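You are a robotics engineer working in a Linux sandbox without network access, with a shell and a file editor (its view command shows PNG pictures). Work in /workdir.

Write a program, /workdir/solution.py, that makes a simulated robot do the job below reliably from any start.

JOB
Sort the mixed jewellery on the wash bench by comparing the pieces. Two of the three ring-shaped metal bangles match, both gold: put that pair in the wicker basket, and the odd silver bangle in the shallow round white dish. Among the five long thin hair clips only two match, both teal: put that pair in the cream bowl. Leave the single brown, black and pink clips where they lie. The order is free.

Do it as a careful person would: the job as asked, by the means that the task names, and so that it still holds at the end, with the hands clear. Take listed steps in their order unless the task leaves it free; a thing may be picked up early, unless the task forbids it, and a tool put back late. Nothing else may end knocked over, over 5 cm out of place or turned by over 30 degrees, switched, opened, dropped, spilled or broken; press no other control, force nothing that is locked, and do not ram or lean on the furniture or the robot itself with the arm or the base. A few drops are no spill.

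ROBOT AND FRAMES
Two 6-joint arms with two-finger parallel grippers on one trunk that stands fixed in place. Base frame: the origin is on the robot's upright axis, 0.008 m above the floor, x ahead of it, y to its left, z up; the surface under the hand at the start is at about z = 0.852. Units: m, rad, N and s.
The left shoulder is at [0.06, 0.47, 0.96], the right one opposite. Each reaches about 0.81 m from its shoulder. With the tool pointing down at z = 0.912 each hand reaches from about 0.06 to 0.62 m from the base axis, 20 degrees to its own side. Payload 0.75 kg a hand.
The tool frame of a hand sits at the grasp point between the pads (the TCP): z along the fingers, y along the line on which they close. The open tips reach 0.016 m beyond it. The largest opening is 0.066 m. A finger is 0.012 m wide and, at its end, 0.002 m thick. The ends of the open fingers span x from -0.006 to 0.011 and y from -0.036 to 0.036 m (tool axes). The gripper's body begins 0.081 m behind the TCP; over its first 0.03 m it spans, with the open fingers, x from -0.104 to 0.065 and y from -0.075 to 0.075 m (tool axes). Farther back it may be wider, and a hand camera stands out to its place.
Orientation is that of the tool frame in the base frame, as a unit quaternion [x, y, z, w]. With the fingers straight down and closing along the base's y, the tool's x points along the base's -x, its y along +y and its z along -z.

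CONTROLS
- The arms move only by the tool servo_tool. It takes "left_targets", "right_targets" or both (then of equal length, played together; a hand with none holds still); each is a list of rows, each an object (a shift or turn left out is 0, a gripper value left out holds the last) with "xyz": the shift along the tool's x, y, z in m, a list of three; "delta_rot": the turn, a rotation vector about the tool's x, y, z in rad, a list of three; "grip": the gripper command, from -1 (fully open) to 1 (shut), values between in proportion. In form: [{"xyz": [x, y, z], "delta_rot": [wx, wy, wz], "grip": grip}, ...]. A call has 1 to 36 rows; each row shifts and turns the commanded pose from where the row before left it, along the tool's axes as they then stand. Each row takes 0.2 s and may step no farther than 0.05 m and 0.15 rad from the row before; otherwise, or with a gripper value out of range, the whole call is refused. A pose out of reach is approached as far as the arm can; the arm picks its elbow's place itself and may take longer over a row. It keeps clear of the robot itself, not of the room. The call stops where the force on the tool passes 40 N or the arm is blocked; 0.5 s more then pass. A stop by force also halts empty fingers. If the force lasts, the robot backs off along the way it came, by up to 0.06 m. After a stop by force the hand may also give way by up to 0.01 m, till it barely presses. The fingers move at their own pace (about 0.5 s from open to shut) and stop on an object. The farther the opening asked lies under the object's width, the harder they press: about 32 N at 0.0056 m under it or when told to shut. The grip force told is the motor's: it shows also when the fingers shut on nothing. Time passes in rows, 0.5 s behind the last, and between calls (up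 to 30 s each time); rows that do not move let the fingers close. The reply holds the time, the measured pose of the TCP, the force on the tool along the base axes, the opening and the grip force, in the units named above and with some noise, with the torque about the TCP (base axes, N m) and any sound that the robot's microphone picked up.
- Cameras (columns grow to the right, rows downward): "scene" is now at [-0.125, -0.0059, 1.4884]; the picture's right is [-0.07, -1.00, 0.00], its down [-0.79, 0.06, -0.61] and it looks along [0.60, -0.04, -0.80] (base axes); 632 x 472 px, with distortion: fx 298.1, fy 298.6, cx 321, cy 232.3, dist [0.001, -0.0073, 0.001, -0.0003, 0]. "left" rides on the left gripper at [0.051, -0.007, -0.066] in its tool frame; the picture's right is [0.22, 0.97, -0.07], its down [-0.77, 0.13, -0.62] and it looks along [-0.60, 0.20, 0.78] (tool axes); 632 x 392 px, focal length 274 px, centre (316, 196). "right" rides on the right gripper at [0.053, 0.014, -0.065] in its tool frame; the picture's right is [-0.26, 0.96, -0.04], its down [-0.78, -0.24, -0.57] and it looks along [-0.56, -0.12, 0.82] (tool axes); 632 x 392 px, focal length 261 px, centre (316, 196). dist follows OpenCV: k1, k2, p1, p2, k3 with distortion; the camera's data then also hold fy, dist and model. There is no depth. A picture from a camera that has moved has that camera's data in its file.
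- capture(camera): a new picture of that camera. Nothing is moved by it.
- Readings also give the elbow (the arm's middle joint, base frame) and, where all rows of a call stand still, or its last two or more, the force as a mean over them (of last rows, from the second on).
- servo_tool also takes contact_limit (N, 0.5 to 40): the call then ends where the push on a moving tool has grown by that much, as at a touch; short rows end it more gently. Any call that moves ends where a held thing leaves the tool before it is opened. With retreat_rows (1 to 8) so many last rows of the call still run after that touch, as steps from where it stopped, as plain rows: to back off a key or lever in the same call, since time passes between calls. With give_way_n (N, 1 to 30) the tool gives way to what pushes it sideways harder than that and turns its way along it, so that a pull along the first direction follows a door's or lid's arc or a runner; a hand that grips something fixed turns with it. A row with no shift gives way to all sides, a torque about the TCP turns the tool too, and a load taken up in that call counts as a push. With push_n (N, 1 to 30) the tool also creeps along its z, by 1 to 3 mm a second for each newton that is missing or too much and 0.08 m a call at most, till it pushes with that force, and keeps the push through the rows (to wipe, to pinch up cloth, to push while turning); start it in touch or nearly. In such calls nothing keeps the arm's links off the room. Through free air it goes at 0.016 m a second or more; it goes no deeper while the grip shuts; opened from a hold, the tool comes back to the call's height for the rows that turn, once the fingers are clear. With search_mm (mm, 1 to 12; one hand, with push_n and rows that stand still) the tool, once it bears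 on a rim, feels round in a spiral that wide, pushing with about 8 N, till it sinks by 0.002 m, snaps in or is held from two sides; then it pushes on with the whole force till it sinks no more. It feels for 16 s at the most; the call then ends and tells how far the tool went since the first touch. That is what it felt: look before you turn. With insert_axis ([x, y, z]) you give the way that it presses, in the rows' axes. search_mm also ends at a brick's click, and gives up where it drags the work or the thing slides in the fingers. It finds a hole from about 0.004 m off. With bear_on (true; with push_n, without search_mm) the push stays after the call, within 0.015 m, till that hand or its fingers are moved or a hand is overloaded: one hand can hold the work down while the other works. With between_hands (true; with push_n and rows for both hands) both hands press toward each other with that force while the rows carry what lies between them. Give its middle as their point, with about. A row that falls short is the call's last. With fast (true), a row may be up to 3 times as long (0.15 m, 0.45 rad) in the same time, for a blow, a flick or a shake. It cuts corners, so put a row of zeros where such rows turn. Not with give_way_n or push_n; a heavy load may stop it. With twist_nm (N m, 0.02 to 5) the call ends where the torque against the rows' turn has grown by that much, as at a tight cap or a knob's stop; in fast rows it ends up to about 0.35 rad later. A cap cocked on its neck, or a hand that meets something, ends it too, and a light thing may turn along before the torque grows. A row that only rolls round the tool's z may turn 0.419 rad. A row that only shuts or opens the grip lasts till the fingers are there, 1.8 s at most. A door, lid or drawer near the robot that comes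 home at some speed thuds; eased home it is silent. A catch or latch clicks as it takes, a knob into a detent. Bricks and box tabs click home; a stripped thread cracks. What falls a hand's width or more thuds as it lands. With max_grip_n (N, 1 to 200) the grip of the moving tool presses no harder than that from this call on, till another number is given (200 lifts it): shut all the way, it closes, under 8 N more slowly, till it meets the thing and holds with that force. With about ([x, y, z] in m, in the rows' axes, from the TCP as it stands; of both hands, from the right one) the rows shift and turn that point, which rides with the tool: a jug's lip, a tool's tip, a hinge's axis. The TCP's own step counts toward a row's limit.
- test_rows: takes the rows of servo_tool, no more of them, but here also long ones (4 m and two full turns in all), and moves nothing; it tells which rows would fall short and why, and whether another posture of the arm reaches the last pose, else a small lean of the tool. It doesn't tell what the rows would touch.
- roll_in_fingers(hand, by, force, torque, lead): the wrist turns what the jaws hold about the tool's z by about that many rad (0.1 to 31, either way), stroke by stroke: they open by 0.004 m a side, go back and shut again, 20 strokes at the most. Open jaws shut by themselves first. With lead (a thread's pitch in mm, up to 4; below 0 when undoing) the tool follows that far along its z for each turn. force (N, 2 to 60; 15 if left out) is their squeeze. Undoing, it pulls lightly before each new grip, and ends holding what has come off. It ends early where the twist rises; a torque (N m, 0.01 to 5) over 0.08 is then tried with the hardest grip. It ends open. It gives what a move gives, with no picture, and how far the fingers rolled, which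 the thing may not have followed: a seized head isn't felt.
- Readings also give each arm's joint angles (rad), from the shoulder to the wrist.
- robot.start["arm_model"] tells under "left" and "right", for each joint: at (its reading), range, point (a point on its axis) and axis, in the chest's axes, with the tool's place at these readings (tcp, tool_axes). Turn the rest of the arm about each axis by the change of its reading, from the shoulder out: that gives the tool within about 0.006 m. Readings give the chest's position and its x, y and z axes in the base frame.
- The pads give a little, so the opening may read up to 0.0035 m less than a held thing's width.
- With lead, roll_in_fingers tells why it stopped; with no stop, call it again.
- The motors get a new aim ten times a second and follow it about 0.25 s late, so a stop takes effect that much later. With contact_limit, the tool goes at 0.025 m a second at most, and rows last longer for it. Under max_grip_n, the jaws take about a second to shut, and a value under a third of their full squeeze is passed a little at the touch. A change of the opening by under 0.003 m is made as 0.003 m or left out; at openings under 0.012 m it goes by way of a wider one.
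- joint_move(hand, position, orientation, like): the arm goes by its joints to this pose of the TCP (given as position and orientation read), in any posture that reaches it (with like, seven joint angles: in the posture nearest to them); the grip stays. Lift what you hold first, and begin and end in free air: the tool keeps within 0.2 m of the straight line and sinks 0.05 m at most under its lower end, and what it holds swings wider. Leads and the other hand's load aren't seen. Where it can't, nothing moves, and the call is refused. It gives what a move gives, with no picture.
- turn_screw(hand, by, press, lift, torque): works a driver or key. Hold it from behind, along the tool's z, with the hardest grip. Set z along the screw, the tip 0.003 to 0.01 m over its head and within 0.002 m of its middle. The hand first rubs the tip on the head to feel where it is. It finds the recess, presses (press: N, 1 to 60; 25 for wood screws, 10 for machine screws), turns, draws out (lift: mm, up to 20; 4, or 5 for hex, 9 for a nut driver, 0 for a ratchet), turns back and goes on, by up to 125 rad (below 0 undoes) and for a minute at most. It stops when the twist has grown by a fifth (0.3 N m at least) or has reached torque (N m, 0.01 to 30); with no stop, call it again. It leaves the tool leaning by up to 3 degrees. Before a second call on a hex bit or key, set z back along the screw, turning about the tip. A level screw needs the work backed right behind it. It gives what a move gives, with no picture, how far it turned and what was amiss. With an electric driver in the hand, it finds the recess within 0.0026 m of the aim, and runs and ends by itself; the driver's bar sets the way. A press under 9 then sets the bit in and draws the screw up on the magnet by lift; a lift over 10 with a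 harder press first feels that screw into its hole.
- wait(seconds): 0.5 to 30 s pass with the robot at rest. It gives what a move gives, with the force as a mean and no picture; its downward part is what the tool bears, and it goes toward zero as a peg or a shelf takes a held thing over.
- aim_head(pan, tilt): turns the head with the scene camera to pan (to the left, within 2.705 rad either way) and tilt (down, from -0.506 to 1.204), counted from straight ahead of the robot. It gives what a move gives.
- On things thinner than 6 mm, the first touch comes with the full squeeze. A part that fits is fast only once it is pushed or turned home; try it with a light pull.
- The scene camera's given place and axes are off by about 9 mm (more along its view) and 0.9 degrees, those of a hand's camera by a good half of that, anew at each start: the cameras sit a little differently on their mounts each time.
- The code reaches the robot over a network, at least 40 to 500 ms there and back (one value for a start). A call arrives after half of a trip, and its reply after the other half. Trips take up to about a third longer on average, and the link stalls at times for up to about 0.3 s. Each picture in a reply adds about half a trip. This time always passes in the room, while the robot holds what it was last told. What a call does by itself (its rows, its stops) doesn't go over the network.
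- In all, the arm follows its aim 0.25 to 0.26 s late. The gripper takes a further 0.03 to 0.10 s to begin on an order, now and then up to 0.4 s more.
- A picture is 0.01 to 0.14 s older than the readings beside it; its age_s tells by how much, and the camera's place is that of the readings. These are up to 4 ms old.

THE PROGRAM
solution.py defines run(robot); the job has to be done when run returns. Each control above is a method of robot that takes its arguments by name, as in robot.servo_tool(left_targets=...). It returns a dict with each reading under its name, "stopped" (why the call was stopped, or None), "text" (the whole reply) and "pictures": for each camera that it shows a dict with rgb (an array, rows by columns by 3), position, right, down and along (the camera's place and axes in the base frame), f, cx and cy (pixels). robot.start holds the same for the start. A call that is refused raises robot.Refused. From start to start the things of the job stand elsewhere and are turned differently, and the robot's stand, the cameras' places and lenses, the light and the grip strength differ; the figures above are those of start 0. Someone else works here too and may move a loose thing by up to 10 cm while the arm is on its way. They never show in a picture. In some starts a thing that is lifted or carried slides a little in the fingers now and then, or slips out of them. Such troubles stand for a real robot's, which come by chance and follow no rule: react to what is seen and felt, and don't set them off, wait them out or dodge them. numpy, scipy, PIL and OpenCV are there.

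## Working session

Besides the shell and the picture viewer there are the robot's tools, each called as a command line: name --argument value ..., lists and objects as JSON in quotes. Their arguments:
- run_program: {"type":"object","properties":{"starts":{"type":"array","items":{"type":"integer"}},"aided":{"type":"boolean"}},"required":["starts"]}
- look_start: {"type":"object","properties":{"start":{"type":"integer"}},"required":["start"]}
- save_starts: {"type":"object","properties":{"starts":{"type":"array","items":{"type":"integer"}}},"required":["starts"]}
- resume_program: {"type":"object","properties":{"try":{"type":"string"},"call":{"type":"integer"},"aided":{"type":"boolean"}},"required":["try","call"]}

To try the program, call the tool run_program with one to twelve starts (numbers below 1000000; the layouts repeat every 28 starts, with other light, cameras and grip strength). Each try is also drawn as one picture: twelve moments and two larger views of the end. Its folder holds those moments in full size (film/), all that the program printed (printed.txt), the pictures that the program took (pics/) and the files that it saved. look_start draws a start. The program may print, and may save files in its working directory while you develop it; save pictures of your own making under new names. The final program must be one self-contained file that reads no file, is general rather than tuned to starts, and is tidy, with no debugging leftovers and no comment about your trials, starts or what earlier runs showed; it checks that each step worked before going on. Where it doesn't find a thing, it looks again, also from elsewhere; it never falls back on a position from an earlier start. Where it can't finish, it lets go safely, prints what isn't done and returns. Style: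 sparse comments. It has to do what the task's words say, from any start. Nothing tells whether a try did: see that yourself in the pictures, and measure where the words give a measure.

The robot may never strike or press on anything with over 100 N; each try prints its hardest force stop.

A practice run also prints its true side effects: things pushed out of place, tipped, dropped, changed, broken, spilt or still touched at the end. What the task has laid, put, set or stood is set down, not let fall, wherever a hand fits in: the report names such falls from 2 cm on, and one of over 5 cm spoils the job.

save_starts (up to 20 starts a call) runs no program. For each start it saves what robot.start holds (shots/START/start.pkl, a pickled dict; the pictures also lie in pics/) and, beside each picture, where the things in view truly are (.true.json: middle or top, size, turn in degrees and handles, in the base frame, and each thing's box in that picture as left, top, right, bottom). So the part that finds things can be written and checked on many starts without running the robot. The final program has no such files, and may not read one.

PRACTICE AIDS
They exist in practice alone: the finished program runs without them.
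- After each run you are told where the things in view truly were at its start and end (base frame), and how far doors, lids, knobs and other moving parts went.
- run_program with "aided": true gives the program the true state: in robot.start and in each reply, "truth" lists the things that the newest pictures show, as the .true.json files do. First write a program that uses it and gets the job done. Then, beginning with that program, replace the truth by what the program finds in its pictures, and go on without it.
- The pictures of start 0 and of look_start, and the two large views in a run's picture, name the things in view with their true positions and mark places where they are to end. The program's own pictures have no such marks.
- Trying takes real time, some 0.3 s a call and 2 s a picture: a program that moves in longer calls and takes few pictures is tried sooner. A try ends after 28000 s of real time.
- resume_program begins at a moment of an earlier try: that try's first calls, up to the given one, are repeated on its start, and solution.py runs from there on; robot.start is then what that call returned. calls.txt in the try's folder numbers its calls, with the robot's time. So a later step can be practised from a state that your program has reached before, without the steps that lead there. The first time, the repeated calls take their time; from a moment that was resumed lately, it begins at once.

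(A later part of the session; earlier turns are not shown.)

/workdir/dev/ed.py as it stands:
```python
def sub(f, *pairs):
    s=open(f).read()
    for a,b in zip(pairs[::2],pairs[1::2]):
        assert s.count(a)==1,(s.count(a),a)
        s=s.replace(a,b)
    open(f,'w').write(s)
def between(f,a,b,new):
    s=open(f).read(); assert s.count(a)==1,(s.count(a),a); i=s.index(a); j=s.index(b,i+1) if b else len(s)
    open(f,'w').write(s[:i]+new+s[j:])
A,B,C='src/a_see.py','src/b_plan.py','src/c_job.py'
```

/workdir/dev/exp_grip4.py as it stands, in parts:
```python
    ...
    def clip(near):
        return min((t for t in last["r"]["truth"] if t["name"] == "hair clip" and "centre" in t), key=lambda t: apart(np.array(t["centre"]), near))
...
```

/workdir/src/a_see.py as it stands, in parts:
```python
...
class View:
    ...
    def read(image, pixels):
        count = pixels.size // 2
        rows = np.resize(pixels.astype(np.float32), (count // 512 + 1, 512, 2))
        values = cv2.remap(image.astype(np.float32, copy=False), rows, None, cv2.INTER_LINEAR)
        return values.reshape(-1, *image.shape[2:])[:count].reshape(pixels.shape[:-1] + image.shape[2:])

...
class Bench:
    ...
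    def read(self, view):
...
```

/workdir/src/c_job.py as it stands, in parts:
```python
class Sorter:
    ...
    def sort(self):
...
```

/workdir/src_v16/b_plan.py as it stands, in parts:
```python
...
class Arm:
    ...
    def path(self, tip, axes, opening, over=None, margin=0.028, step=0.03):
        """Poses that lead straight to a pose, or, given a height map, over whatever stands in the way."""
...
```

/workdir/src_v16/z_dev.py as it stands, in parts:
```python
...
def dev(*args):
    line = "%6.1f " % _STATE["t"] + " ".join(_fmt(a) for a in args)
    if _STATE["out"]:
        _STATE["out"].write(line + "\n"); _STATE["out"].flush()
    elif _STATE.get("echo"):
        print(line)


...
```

```bash
cd /workdir && sed -n 400,744p src/a_see.py; cat src/z_dev.py
```

```text
    for along in np.arange(-0.042, 0.043, 0.006):
        cut = strip & (np.abs(local[..., 0] - along) < 0.003)
        if cut.any() and np.abs(value[cut]).mean() > 0.85 and 0.2 < (value[cut] > 0).mean() < 0.8:
            slices.append((along, local[..., 1][cut & (value > 0)].mean()))
    if len(slices) >= 5:
        along, across = np.array(slices).T
        slope = np.median([(across[j] - across[i]) / (along[j] - along[i])
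                           for i, j in itertools.combinations(range(len(along)), 2)])
        clip.pos = clip.pos + clip.axes[:, 1] * np.median(across - slope * along)
        clip.yaw += np.arctan(slope)


def rim_contrast(view, places, radii, gap):
    """How clearly circles part a pale inside from a darker outside."""
    out = circle(40)
    pale = np.dstack([view.blue, view.seen])
    inner, outer, deep = (view.at(pale, places[:, None] + out * radius[:, None, None])
                          for radius in (radii - gap, radii + gap, radii * 0.75))
    seen = inner[..., 1] * outer[..., 1] > 0.98
    inside = np.where(deep[..., 1] > 0.99, np.minimum(inner[..., 0], deep[..., 0] + 0.4), inner[..., 0])
    return (np.tanh((inside - outer[..., 0]) / 0.35) * seen).mean(1) / np.maximum(0.15 + 0.85 * seen.mean(1), 0.45)


def find_rims(view, area, kind, count):
    """Pale round vessels of about the size of the given kind that stand at the places of a grid."""
    step, lift, radius = area[1, 0, 0] - area[0, 0, 0], UP * RIM_HEIGHT[kind], RIM_RADIUS[kind]
    coarse = np.array([rim_contrast(view, row + lift, np.full(len(row), radius), 0.011) for row in area])
    found = []
    for index in peaks(coarse, 0.25, int(0.04 / step), count):
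        fit = np.r_[area[index][:2], radius]
        for gap in (0.007, max(0.002, 1.5 * view.pixel_size(area[index]))):
            fit, score = climb(lambda f: rim_contrast(view, f * [1, 1, 0] + lift, f[:, 2], gap), fit, (0.002, 0.0007))
        vessel = Thing(kind, fit * [1, 1, 0], scale=(fit[2] - view.pixel_size(area[index])) / radius, score=score)
        points = vessel.pos + lift + np.vstack([circle(24) * fit[2] * part for part in (0.3, 0.6, 0.8)])
        points = points[view.sees(points)]
        if 0.74 < vessel.scale < 1.16 and score > 0.45 and len(points):
            vessel.tint = float(np.median(view.at(view.cool, points)))
            found.append(vessel)
    return sorted(found, key=lambda vessel: -vessel.score)


def rim_shift(view, vessel):
    """How far from its expected place a close picture shows a vessel's rim; zero if that isn't clear."""
    # A held bangle hides much of the dish, so there a far match can't be trusted.
    reach = 22 if vessel.kind == "bowl" else 8
    out = circle(72)
    radius, top = RIM_RADIUS[vessel.kind] * vessel.scale, vessel.pos + UP * RIM_HEIGHT[vessel.kind] * vessel.scale

    def match(field, shifts, gap):
        edge = edge_match(view, field, top + shifts[:, None] + out * radius, np.cross(UP, out))
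        pale = rim_contrast(view, top + shifts, np.full(len(shifts), radius), gap)
        return 0.6 * edge + 0.4 * pale - np.minimum(apart(shifts, 0) / 0.06, 0.3) ** 2 - (shifts[:, 2] / 0.04) ** 2

    coarse, fine = view.edges(0.0012 / view.pixel_size(top), 0.02), view.edges(1.5, 0.04)
    ticks = np.arange(-reach, reach + 1) * 0.002
    starts = lattice(ticks, ticks, np.arange(-2, 3) * 0.004)
    shift, score = climb(lambda shifts: match(fine, shifts, 0.002),
                         starts[match(coarse, starts, 0.003).argmax()], (0.001, 0.0005))
    dev("rim", shift, score)  # DEV
    return shift * (score > 0.3)


def is_changed(before, now, thing):
    """Whether two scene pictures clearly differ where a thing was, shadows aside."""
    shown = before.cover([outline(thing)], 3)
    both = shown & (cv2.erode(now.seen * before.seen, disc(2)) > 0)
    if both.sum() < 0.3 * shown.sum():
        return None
    old, new = ((view.log - blur(view.log, 2.5))[both].ravel() for view in (before, now))
    dev("ncc", thing.kind, np.corrcoef(old, new)[0, 1], both.sum() / shown.sum())  # DEV
    return bool(np.corrcoef(old, new)[0, 1] < 0.45)


class Wood:
    """Where a scene picture shows bare bench top, and how its colours depart from that wood."""

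    def __init__(self, view):
        grey = view.log.mean(-1)
        rough = blur(np.abs(grey - blur(grey, 1.0)), 1.5)
        cool, green = blur(view.cool, 0.8), blur(view.green, 1.0)
        rows, columns = np.indices(grey.shape) / 300.0
        terms = np.dstack([1 + 0 * grey, grey, rows, columns, columns ** 2])
        points = lattice(np.arange(0.28, 0.54, 0.008), np.arange(-0.65, 0.65, 0.008), [0.0])
        picked = tuple(view.project(points[view.sees(points)]).astype(int).T[::-1])
        self.rough = np.log(rough / np.quantile(rough[picked], 0.3) + 1e-3)
        plain = (self.rough[picked] < 0.4) & (np.abs(cool[picked] - np.median(cool[picked])) < 0.25)
        usual = plain
        for _ in range(3):
            self.cool, self.green = (image - terms @ np.linalg.lstsq(terms[picked][usual], image[picked][usual], rcond=None)[0]
                                     for image in (cool, green))
            self.bare = (np.abs(self.cool) < 0.12) & (np.abs(self.green) < 0.11)
            usual = plain & self.bare[picked]
        self.bare &= self.rough < 1.5
        smooth = view.at(self.bare & (self.rough < 0.7), GRID) > 0.5
        labels, _ = ndimage.label(cv2.morphologyEx(smooth.astype(np.uint8), cv2.MORPH_OPEN, disc(0.03 / CELL)))
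        wide = np.isin(labels, 1 + np.flatnonzero(np.bincount(labels[60:].ravel())[1:] * CELL ** 2 > 0.01))
        self.top = np.zeros(wide.shape, np.uint8)
        if wide.any():
            cv2.fillConvexPoly(self.top, cv2.convexHull(np.argwhere(wide)[:, ::-1].astype(np.int32)), 1)
        self.top = np.maximum.accumulate(cv2.dilate(self.top, disc(0.012 / CELL)), 0) > 0


def cell_of(points):
    index = np.round((points[..., :2] - GRID_CORNER) / CELL).astype(int)
    return np.clip(index[..., 0], 0, GRID.shape[0] - 1), np.clip(index[..., 1], 0, GRID.shape[1] - 1)


def basket_match(view, wood, fits):
    """How well baskets (x, y, yaw, scale) match a rough, straw-coloured shape with a darker floor."""
    ticks = np.linspace(-0.75, 0.75, 16)
    rim = np.vstack([lattice(ticks, [-1, 1], [0]), lattice([-1, 1], ticks, [0])])
    axes, place, scale = turn(2, -fits[:, 2]), fits[:, None, :3] * [1, 1, 0], fits[:, 3, None, None]
    outward = np.trunc(rim) @ axes
    top = place + scale * ((rim * [*BASKET_HALF, 0]) @ axes + UP * RIM_HEIGHT["basket"])
    facing = ((view.pos - top) * outward).sum(-1, keepdims=True) / view.pos[2]
    border = np.where(facing > 0.15, top * [1, 1, 0] - 0.004 * outward, top)
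    floor_border = np.where(facing > -0.1, top, top * [1, 1, 0] + UP * FLOOR) - 0.008 * outward
    cues = np.dstack([wood.green - 0.5 * wood.cool, np.minimum(wood.rough, 1.6), view.seen])
    inner, edge, outer, beyond = (view.at(cues, border + outward * by) for by in (-0.003, 0.002, 0.006, 0.016))
    wall, floor = (view.at(view.log, floor_border + outward * by)[..., 1] for by in (0.005, -0.005))
    seen = inner[..., 2] * beyond[..., 2] > 0.98
    match = (0.35 * np.tanh((inner - outer)[..., 0] / 0.15) + 0.2 * np.tanh((edge - beyond)[..., 1] / 0.8)
             + 0.45 * np.tanh((wall - floor) / 0.5))
    return (match * seen).mean(1) / np.maximum(seen.mean(1), 0.25) - 3 * (fits[:, 3] - 1) ** 2


def find_basket(view, wood):
    """The basket in a scene picture: a rough, warm-coloured box on the smooth wood."""
    wicker = np.clip(np.minimum((wood.rough - 0.9) / 0.3, (0.08 - blur(wood.cool, 1.5)) / 0.06), -1, 1)
    middle = np.array([0.42, 0.0, RIM_HEIGHT["basket"] / 2])
    value = view.at(wicker * view.seen, patch(middle, 0.55, 0.005))
    unit, ticks = np.array([1, 1, 10, 8]), np.arange(-4, 5) * 0.007
    baskets = []
    for angles in np.radians(np.arange(-45, 135, 5)).reshape(2, -1):
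        filled, offset, yaw = best_box(value, 0.005, BASKET_HALF + [0.028, 0.012], 0.025, angles)
        starts = np.r_[(middle + offset)[:2], yaw, 1] + lattice(ticks, ticks, ticks[1:-1], ticks[3:6]) * unit
        for band in np.split(starts, 3) if filled > 0.35 else ():
            fit, score = climb(lambda fits: basket_match(view, wood, fits),
                               band[basket_match(view, wood, band).argmax()], (0.003 * unit, 0.001 * unit))
            baskets.append(Thing("basket", fit[:3] * [1, 1, 0], fit[2], fit[3], score))
    return max(baskets, key=lambda basket: basket.score, default=None)


def clutter_heights(view, wood, known):
    """A cautious height map of all else: thin shapes lie flat, broad ones may stand as tall as they look."""
    other = ~wood.bare & ~view.cover([outline(thing) for thing in known], 3)
    heights = 0.018 * cv2.morphologyEx((view.at(other, GRID + UP * 0.006) > 0.5).astype(np.uint8), cv2.MORPH_OPEN, disc(1))
    solid = (other & (wood.cool > 0.1)).astype(np.uint8)
    solid = cv2.morphologyEx(solid, cv2.MORPH_OPEN, disc(0.011 / view.pixel_size(np.array([0.55, 0, 0]))))
    # The foot of a thing takes on the colour of the wood.
    footed, solid = (cv2.dilate(solid, np.ones((rows, 3), np.uint8), anchor=(1, rows - 1)) for rows in (5, 1))
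    standing = np.ones(heights.shape, bool)
    for level in np.arange(0.0, 0.161, 0.008):
        standing &= view.at(footed if level < 0.03 else solid, GRID + UP * level) > 0.5
        heights[standing] = np.maximum(heights[standing], level)
    # Tall crockery may have a handle that juts out beyond its foot.
    pale = view.at(other & (view.blue > np.median(view.blue[wood.bare]) + 0.4), GRID + UP * 0.08) > 0.5
    crockery = cv2.morphologyEx((standing & pale).astype(np.uint8), cv2.MORPH_OPEN, disc(0.015 / CELL))
    heights = np.maximum(heights, 0.11 * cv2.dilate(cv2.dilate(crockery, disc(0.045 / CELL)) * pale, disc(2)))
    return heights * cv2.erode(wood.top.astype(np.uint8), disc(0.015 / CELL))


class Bench:
    """What is known to lie where."""

    def __init__(self):
        self.vessels = {}
        self.loose = []
        self.stored = []
        self.clutter = np.zeros(GRID.shape[:2])
        self.top = np.zeros(GRID.shape[:2], bool)

    def read(self, view):
        wood = Wood(view)
        self.top = wood.top
        for kind, vessel in dict(self.round_vessels(view), basket=find_basket(view, wood)).items():
            if vessel:
                self.move_vessel(vessel)
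        view = view.hiding(map(outline, self.vessels.values()), 2)
        rings = [ring for ring in find_rings(view, GRID[20:215]) if ring.score > 0.62 and is_hollow(view, ring)]
        clips = [clip for clip in find_clips(view, GRID[20:215, 35:-35])
                 if clip.score > (0.42 if nearest(self.vessels.values(), clip.pos, 0.4) else 0.65)]
        pieces = list(filter(self.carries, rings + clips))
        self.clutter = clutter_heights(view, wood, pieces + list(self.vessels.values()))
        self.loose = [piece for piece in self.loose if piece.close]
        self.add(pieces)

    def inspect(self, view, spot):
        """Notes the pieces that a hand camera shows around a place."""
        area, bowl = patch(spot, 0.13, CELL), self.vessels.get("bowl")
        pieces = [ring for ring in find_rings(view, area, 0.015) if ring.score > 0.62]
        for ring in pieces:
            ring.pos[2] = FLOOR * any(inset(vessel, ring.pos) > 0 for vessel in self.vessels.values())
        if self.missing("gold") + self.missing("silver") > sum(piece.kind != "teal" for piece in self.loose):
            pieces += [ring for ring in self.leaning_rings(view, area) if not nearest(pieces + self.stored, ring.pos, 0.04)][:1]
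        if bowl:
            if apart(spot, bowl.pos) < 0.02:
                count = min(round(teal_cover(view, bowl) + 0.15), WANTED["teal"]) - self.count("teal")
                self.stored += [Thing("teal", bowl.pos + UP * 0.02) for _ in range(count)]
            view = view.hiding([outline(bowl)], 0)
        for clip in find_clips(view, area):
            rest = max((CLIP_REST[kind] for kind, vessel in self.vessels.items() if inset(vessel, clip.pos) > 0), default=0)
            clip.pos = clip.pos + (view.pos - clip.pos) * rest / view.pos[2]
            if clip.score > 0.45:
                pieces.append(clip)
        dev("inspect", spot, *pieces, bowl and self.count("teal"))  # DEV
        self.add([replace(piece, close=True) for piece in pieces if self.carries(piece)])

    def leaning_rings(self, view, area):
        """Bangles that lie aslant at a vessel, with both their lower and their upper side borne."""
        heights, rings = cv2.dilate(self.heights(), disc(1)), []
        for lean in 0.52 * circle(12)[:, :2]:
            for ring in find_rings(view, area + 0.016 * UP, 0.015, lean):
                round_it = RING_MID * circle(36) @ ring.axes.T
                rests_at = heights[cell_of(ring.pos + round_it)] - round_it[:, 2]
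                lower, upper = rests_at[round_it[:, 2] < -0.008].max(), rests_at[round_it[:, 2] > 0.004].max()
                ring.pos[2] = lower
                if ring.score > 0.56 and abs(upper - lower) < 0.012:
                    rings += [ring for vessel in self.vessels.values() if inset(vessel, ring.pos) > -RING_OUT]
        return distinct(rings)

    def add(self, pieces):
        known = self.loose + self.stored
        for piece in sorted(pieces, key=lambda piece: not nearest(known, piece.pos, 0.035)):
            alike = ["teal"] if piece.kind == "teal" else ["gold", "silver"]
            # A bangle mirrors the vessel that it lies in, so there the count tells more than its tint.
            housed = next((kind for kind in alike if self.is_home(replace(piece, kind=kind))), None)
            same = (nearest([other for other in known if other.kind in alike], piece.pos, 0.035)
                    or nearest([other for other in known if other.kind == housed and other in self.stored], piece.pos, 0.3))
            if same:
                known.remove(same)
            elif not housed:
                self.loose.append(piece)
            elif self.missing(housed):
                self.stored.append(replace(piece, kind=housed))
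            else:
                self.loose += [replace(piece, kind=kind) for kind in alike if self.missing(kind)]
        self.compare_bangles()

    def round_vessels(self, view):
        found = {}
        for kind in set(RIM_RADIUS) & set(self.vessels):
            rims = find_rims(view, patch(self.vessels[kind].pos, 0.11, 0.006), kind, 3)
            found.update({kind: rim for rim in rims[:1] if rim.score > 0.7 and apart(rim.pos, self.vessels[kind].pos) < 0.11})
        if set(RIM_RADIUS) <= set(self.vessels):
            return found
        rims = [rim for rim in find_rims(view, GRID[20:225:2, ::2], "bowl", 10) if rim.score > 0.7 and self.carries(rim)]
        pair = rims[:1] + [rim for rim in rims if apart(rim.pos, rims[0].pos) > 0.07][:1]
        if len(pair) < 2:
            return {}
        # The bowl is the wider and the creamier of the two.
        dish, bowl = sorted(pair, key=lambda rim: rim.scale - 2 * rim.tint)
        return {"bowl": bowl, **{"dish": rim for rim in find_rims(view, patch(dish.pos, 0.06, 0.006), "dish", 1)}}

    def move_vessel(self, vessel):
        for piece in self.stored:
            if HOME_OF[piece.kind] == vessel.kind:
                piece.pos = piece.pos + vessel.pos - self.vessels[vessel.kind].pos
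        self.vessels[vessel.kind] = vessel

    def carries(self, thing):
        """Whether a thing is on the bench top and, for a clip, in front of the brushes and tubes along its back."""
        row, column = cell_of(thing.pos)
        return 0 < CELL * self.top[:row + 1, column].sum() < (0.36 if thing.kind == "teal" else 0.48)

    def compare_bangles(self):
        """Of the bangles still to sort, the least yellow is the silver one."""
        rings = [piece for piece in self.loose if piece.kind != "teal"]
        if len(rings) == self.missing("gold") + self.missing("silver"):
            for rank, ring in enumerate(sorted(rings, key=lambda ring: ring.tint)):
                ring.kind = "gold" if rank < self.missing("gold") else "silver"

    def count(self, kind):
        return sum(piece.kind == kind for piece in self.stored)

    def missing(self, kind):
        return max(0, WANTED[kind] - self.count(kind))

    def is_home(self, piece):
        home = self.vessels.get(HOME_OF[piece.kind])
        return bool(home and inset(home, piece.pos) > 0.025)

    def free_places(self, heights):
        """Bare places on the bench, first the roomy ones that both arms reach best."""
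        room = CELL * ndimage.distance_transform_edt(self.top & (heights < 0.002))
        merit = np.minimum(room, 0.065) - 0.25 * apart(np.abs(GRID), np.array([0.06, -0.47, 0.0]))
        return [Thing("bench", GRID[index]) for index in peaks(merit - (room < 0.047), -0.5, 11, 8)]

    def heights(self, without=None):
        heights = self.clutter.copy()
        for kind, vessel in self.vessels.items():
            depth = inset(vessel, GRID)
            wall = {"basket": (0.012, 0.015), "bowl": (0.002, 0.024), "dish": (0.002, 0.017)}[kind]
            heights[depth > -0.001] = np.interp(depth, wall, (RIM_HEIGHT[kind] * vessel.scale, FLOOR))[depth > -0.001]
        for piece in self.loose + self.stored:
            if piece is not without:
                on = on_clip(piece, GRID, 0.001) if piece.kind == "teal" else np.abs(apart(GRID, piece.pos) - RING_MID) < 0.003
                heights[on] = np.maximum(heights[on], piece.pos[2] + RING_HEIGHT)
        return heights


class Frame:
    """The bench frame's origin as the arms read it, which varies a little with the place and the arm."""

    def __init__(self, camera):
        self.camera = camera - UP * NOMINAL_BENCH_Z
        self.origin = UP * NOMINAL_BENCH_Z
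        self.expected = self.origin.copy()
        self.side = None
        self.fixes = []
        self.fixed_sides = set()

    def sensitivity(self, place):
        """How a place seems to shift with typical errors of the scene camera, and of one arm against the other."""
        ray = place - self.camera
        errors = np.hstack([np.diag([0.010, 0.010, 0.016]), 0.014 * np.cross(np.eye(3), ray).T])
        by_arm = 0.005 * np.eye(2) * {"left": 1, "right": -1, None: 0}[self.side]
        return np.hstack([((np.eye(3) - np.outer(ray, UP) / ray[2]) @ errors)[:2], by_arm])

    def fix(self, place):
        self.fixes.append((self.sensitivity(place), self.origin.copy()))
        self.fixed_sides.add(self.side)

    def centre_on(self, place, side=None):
        self.side = side
        if self.fixes:
            rows, origins = (np.vstack(column) for column in zip(*self.fixes))
            errors = np.linalg.solve(rows.T @ rows + 0.004 ** 2 * np.eye(8), rows.T @ origins[:, :2].ravel())
            self.expected = np.r_[self.sensitivity(place) @ errors, np.median(origins[:, 2])]
        self.origin[:] = self.expected

    def line_up(self, piece, seen):
        """Brings a piece to where a hand camera sees it: the frame shifts as far as is plausible, the piece the rest."""
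        offset = self.origin + seen.pos - piece.pos - self.expected
        if not self.fixes:
            limit = 0.055
        elif piece.close:
            limit = 0.004
        else:
            limit = 0.012 if self.side in self.fixed_sides else np.array([0.035, 0.035, 0.012])
        rest = (offset - np.clip(offset, -limit, limit)) * [1, 1, 0]
        self.origin[:] = self.expected + offset - rest
        piece.pos = piece.pos + rest
        piece.yaw += wrap(seen.yaw - piece.yaw, np.pi)
        dev("line_up", offset, self.origin)  # DEV


import pickle as _pickle, time as _time
np.set_printoptions(precision=4, suppress=True, linewidth=220)
_LOG, _MOVES, _STATE = [], [], {"t": 0, "out": None}


def _fmt(x):
    if isinstance(x, Thing):
        return "<%s %.3f,%.3f,%.3f y%d k%.2f s%.2f t%.2f>" % (x.kind, *x.pos, np.degrees(x.yaw), x.scale, x.score, x.tint)
    return "%.4g" % x if isinstance(x, (float, np.floating)) else str(x)


def dev(*args):
    line = "%6.1f " % _STATE["t"] + " ".join(_fmt(a) for a in args)
    if _STATE["out"]:
        _STATE["out"].write(line + "\n"); _STATE["out"].flush()
    elif _STATE.get("echo"):
        print(line)


class _Spy:
    def __init__(self, robot):
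        self.robot, self.start, self.Refused, self.last, self.n = robot, robot.start, robot.Refused, robot.start, 0
        if "scene" not in robot.start.get("pictures", {}):
            self.start = dict(robot.start, pictures={c: robot.capture(camera=c)["pictures"][c] for c in ("scene", "left", "right")})
            self.start.setdefault("arm_model", {'left': {'point': [[0.06, 0.47, -0.0481], [0.06, 0.47, 0.0], [0.06, 0.47, 0.0], [0.145, 0.3158, 0.2501], [0.2381, 0.1469, 0.303], [0.2846, 0.0624, 0.3295], [0.2837, 0.0638, 0.2248]], 'tcp': [0.2829, 0.065, 0.1298]}, 'right': {'point': [[0.06, -0.47, -0.048], [0.06, -0.47, 0.0], [0.06, -0.47, 0.0], [0.0966, -0.4412, 0.3023], [0.253, -0.3181, 0.3218], [0.3312, -0.2565, 0.3315], [0.3301, -0.2572, 0.2267]], 'tcp': [0.3291, -0.2578, 0.1318]}})

    def aim_head(self, **kw):
        return self.robot.aim_head(**kw)

    def servo_tool(self, **kw):
        r = self.last = self.robot.servo_tool(**kw)
        _STATE["t"] = r["t"]
        h = "left" if "left_targets" in kw else "right"
        arm = _STATE["sorter"].arms[h == "right"]
        _MOVES.append((r["t"], h, r[h + "_position"], r[h + "_orientation"], r[h + "_opening"], bool(arm.hold),
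                       [t for t in r.get("truth") or [] if t["name"] in ("bangle", "hair clip") and "centre" in t]))
        R = Rotation.from_quat(r[h + "_orientation"]).as_matrix()
        dev("    .", h[0], len(kw[h + "_targets"]), r[h + "_position"] + R @ TIP, "lag", np.round((r[h + "_position"] - arm.aim[0]) * 1000, 1),
            "F", r[h + "_wrist_force"], r[h + "_opening"], "elb", r[h + "_joint angles"][3], r["stopped"] or "")
        return r

    def capture(self, camera):
        r = self.robot.capture(camera=camera)
        s = _STATE["sorter"]
        arm = s.arms[camera == "right"]
        _LOG.append(dict(cam=camera, t=_STATE["t"], truth=r.get("truth"), pic={k: v for k, v in r["pictures"][camera].items() if k != "rgb"},
                         origin=s.frame.origin.copy(), shift=arm.camera_shift, campos=arm.camera_pos, axes=arm.axes, opening=arm.opening,
                         hold=arm.hold and dict(arm.hold.__dict__), parked=[a.parked for a in s.arms],
                         vessels={k: dict(v.__dict__) for k, v in s.bench.vessels.items()}))
        near = [t for t in r.get("truth") or [] if t["name"] in ("bangle", "hair clip", "salts bowl", "spare soap dish") and "centre" in t
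                and camera != "scene" and np.linalg.norm((t["centre"] - arm.tcp)[:2]) < 0.11]
        dev("  pic", len(_LOG) - 1, camera, *["{%s %.3f,%.3f,%.3f y%d t%d}" % (t["name"][-4:], *(np.r_[t["centre"][:2], t["foot_top_z"][0]] - s.frame.origin), t["yaw"], t["tilt"]) for t in near])
        return r


_run, _init = run, Sorter.__init__


def _spy_init(self, robot):
    _STATE["sorter"] = self
    _init(self, robot)


Sorter.__init__ = _spy_init


def run(robot):
    _STATE["out"] = open("dev.txt", "w")
    try:
        _run(_Spy(robot))
    finally:
        _pickle.dump(_LOG, open("log.pkl", "wb"))
        _pickle.dump(_MOVES, open("moves.pkl", "wb"))
```

```bash
cd /workdir && ls -d runs/* 2>/dev/null | tail -3; cat dev/lg.sh; ls; ls */030* | head -30
```

```text
runs/030_start70
runs/030_start72
runs/030_start99
# lg.sh run start from to [all]
f=$(printf 'runs/%03d_start%s/dev.txt' $1 $2)
if [ -n "$5" ]; then awk -v a=$3 -v b=$4 '$1>=a && $1<=b' $f | sed 's/ elb [0-9.]*//; s/  */ /g' | cut -c1-150
else awk -v a=$3 -v b=$4 '$1>=a && $1<=b' $f | grep -v '    \.\|scene$\|line_up\| survey\| ncc\|calibrate' | sed 's/ k1.00//g; s/  */ /g' | cut -c1-190; fi
__pycache__
dev
pics
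runs
shots
solution.py
src
src_v11
src_v12
src_v13
src_v14
src_v15
src_v16
src_v9
start0
runs/030_start42:
calls.txt
dev.txt
film
film.png
log.pkl
moves.pkl
pics
printed.txt
solution.py

runs/030_start46:
calls.txt
dev.txt
film
film.png
log.pkl
moves.pkl
pics
printed.txt
solution.py

runs/030_start48:
calls.txt
dev.txt
film
film.png
log.pkl
moves.pkl
pics
```

```bash
cd /workdir && cat > dev/zstat.py <<'E'
import glob,re,numpy as np
rows=[]
for f in sorted(glob.glob('runs/02[5-9]_*/dev.txt')+glob.glob('runs/030_*/dev.txt')):
    L=open(f).read().split('\n')
    cur=None; nfix=0
    for l in L:
        w=l.split()
        if len(w)<2: continue
        if w[1]=='grasp':
            cur=dict(f=f,kind=w[2][1:],lu=[],touch=None,nfix=nfix)
        elif w[1]=='line_up' and cur:
            n=[float(x) for x in re.findall(r'-?\d+\.\d*',l)][1:]
            cur['lu'].append(n)
        elif w[1]=='touch' and cur:
            cur['touch']=[float(x) for x in re.findall(r'-?\d+\.\d*',l)][1:]
            rows.append(cur)
        elif w[1]=='shut' and cur:
            cur['shut']=float(w[2]); nfix+=1
for kind in ('gold','silver','teal'):
    R=[r for r in rows if r['kind']==kind and r['nfix']>0]
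    t=np.array([r['touch'][2] for r in R])  # true - last vision
    e=np.array([r['touch'][2]+r['lu'][-1][2] for r in R]) # true - expected
    s=np.array([r['touch'][2]+r['lu'][-1][2]-r['lu'][0][2] for r in R])
    for n,v in (('last',t),('expected',e),('standoff',s),('mix',(t+e)/2),('mix3',(t+e+s)/3)):
        print(kind,len(R),n,np.round(np.quantile(v,[0,.02,.1,.5,.9,.98,1])*1000,1))
    print(' notshut',[(r['f'][5:-8],round(r['touch'][2]*1000),round((r['touch'][2]+r['lu'][-1][2])*1000)) for r in R if 'shut' not in r])
    print(' >4', [(r['f'][5:-8],round(r['touch'][2]*1000),round((r['touch'][2]+r['lu'][-1][2])*1000)) for r in R if 'shut' in r and r['touch'][2]>0.007])
E
python3 dev/zstat.py
```

```text
gold 43 last [-2.2  0.2  1.2  2.   3.9  9.4 31.6]
gold 43 expected [-1.  -0.6 -0.4  0.2  1.4  6.9 14. ]
gold 43 standoff [-0.7 -0.6  0.4  2.3  4.8  7.1 11.8]
gold 43 mix [-1.3 -0.3  0.6  1.2  2.6  6.3 22.8]
gold 43 mix3 [-0.3 -0.   0.5  1.7  3.   6.3 19.1]
 notshut [('029_start58', 32, 14)]
 >4 []
silver 51 last [-4.5 -3.2 -1.4  1.9  6.5 20.2 20.2]
silver 51 expected [-7.1 -5.5 -3.8  0.9  7.6 18.7 20.5]
silver 51 standoff [-5.2 -2.  -1.5  2.4  9.8 18.  22. ]
silver 51 mix [-5.  -3.  -2.4  1.2  6.7 19.4 20.4]
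silver 51 mix3 [-4.  -2.5 -0.3  1.7  6.5 19.  20.9]
 notshut [('026_start101', 20, 20), ('026_start101', 20, 19)]
 >4 [('026_start44', 12, 9), ('029_start95', 11, -4), ('030_start52', 8, 5)]
teal 88 last [-5.6 -3.3 -1.7  0.   1.8  8.2 10.8]
teal 88 expected [-5.6 -3.3 -1.7  0.   1.8  8.2 10.8]
teal 88 standoff [-5.6 -3.3 -1.7  0.   1.8  8.2 10.8]
teal 88 mix [-5.6 -3.3 -1.7  0.   1.8  8.2 10.8]
teal 88 mix3 [-5.6 -3.3 -1.7  0.   1.8  8.2 10.8]
 notshut []
 >4 [('026_start101', 10, 10), ('030_start46', 11, 11), ('030_start72', 7, 7)]
```

```bash
cd /workdir && cp -r src src_v17 && python3 - <<'E'
import sys
sys.path.insert(0,'dev')
from ed import *
sub(A,'''        elif piece.close:
            limit = 0.004
        else:
            limit = 0.012 if self.side in self.fixed_sides else np.array([0.035, 0.035, 0.012])
        rest = (offset - np.clip(offset, -limit, limit)) * [1, 1, 0]
        self.origin[:] = self.expected + offset - rest
        piece.pos = piece.pos + rest
''','''        elif piece.close:
            limit = np.array([0.004, 0.004, 0.025])
        else:
            limit = np.array([0.012, 0.012, 0.007] if self.side in self.fixed_sides else [0.035, 0.035, 0.012])
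        shift = np.clip(offset, -limit, limit)
        self.origin[:] = self.expected + shift
        piece.pos = piece.pos + (offset - shift) * [1, 1, 0]
''')
E
python3 - <<'E'
import glob,re,numpy as np
exec(open('/workdir/dev/zstat.py').read().split("for kind in")[0].replace("runs/","/workdir/runs/"))
R=[r for r in rows if r['kind']!='teal' and r['nfix']>0]
z=np.array([r['lu'][-1][2] for r in R]); t=np.array([r['touch'][2] for r in R])
for r in R:
    if abs(r['lu'][-1][2])>0.007: print(r['f'][14:-8], r['kind'], [round(l[2]*1000) for l in r['lu']], round(r['touch'][2]*1000), r.get('shut'))
R=[r for r in rows if r['kind']!='teal' and r['nfix']==0]
print(np.round(np.sort([r['touch'][2] for r in R])*1000))
E
```

```text
026_start63 silver [-14, -9, -9] 5 0.0074
028_start101 silver [-17, -10] 2 0.0035
029_start35 silver [-13, -9, -8] 5 0.0073
029_start42 silver [12, 9] -1 0.0077
029_start58 gold [2, -10, -18] 32 None
029_start95 silver [-21, -7, -12, -16] 11 0.0035
030_start42 silver [6, 9, 10] -3 0.0042
[ 0.  0.  1.  1.  1.  1.  1.  1.  1.  1.  1.  1.  1.  2.  2.  2.  2.  2.
  2.  2.  2.  2.  2.  2.  2.  2.  2.  2.  3.  3.  3.  4.  4.  4.  4.  4.
  4.  5.  5.  6.  6. 11. 16.]
```

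```bash
cd /workdir && sed -i 's/\[0.012, 0.012, 0.007\] if self.side/[0.012, 0.012, 0.008] if self.side/' src/a_see.py && sh dev/build.sh
```

```text
(no output)
```

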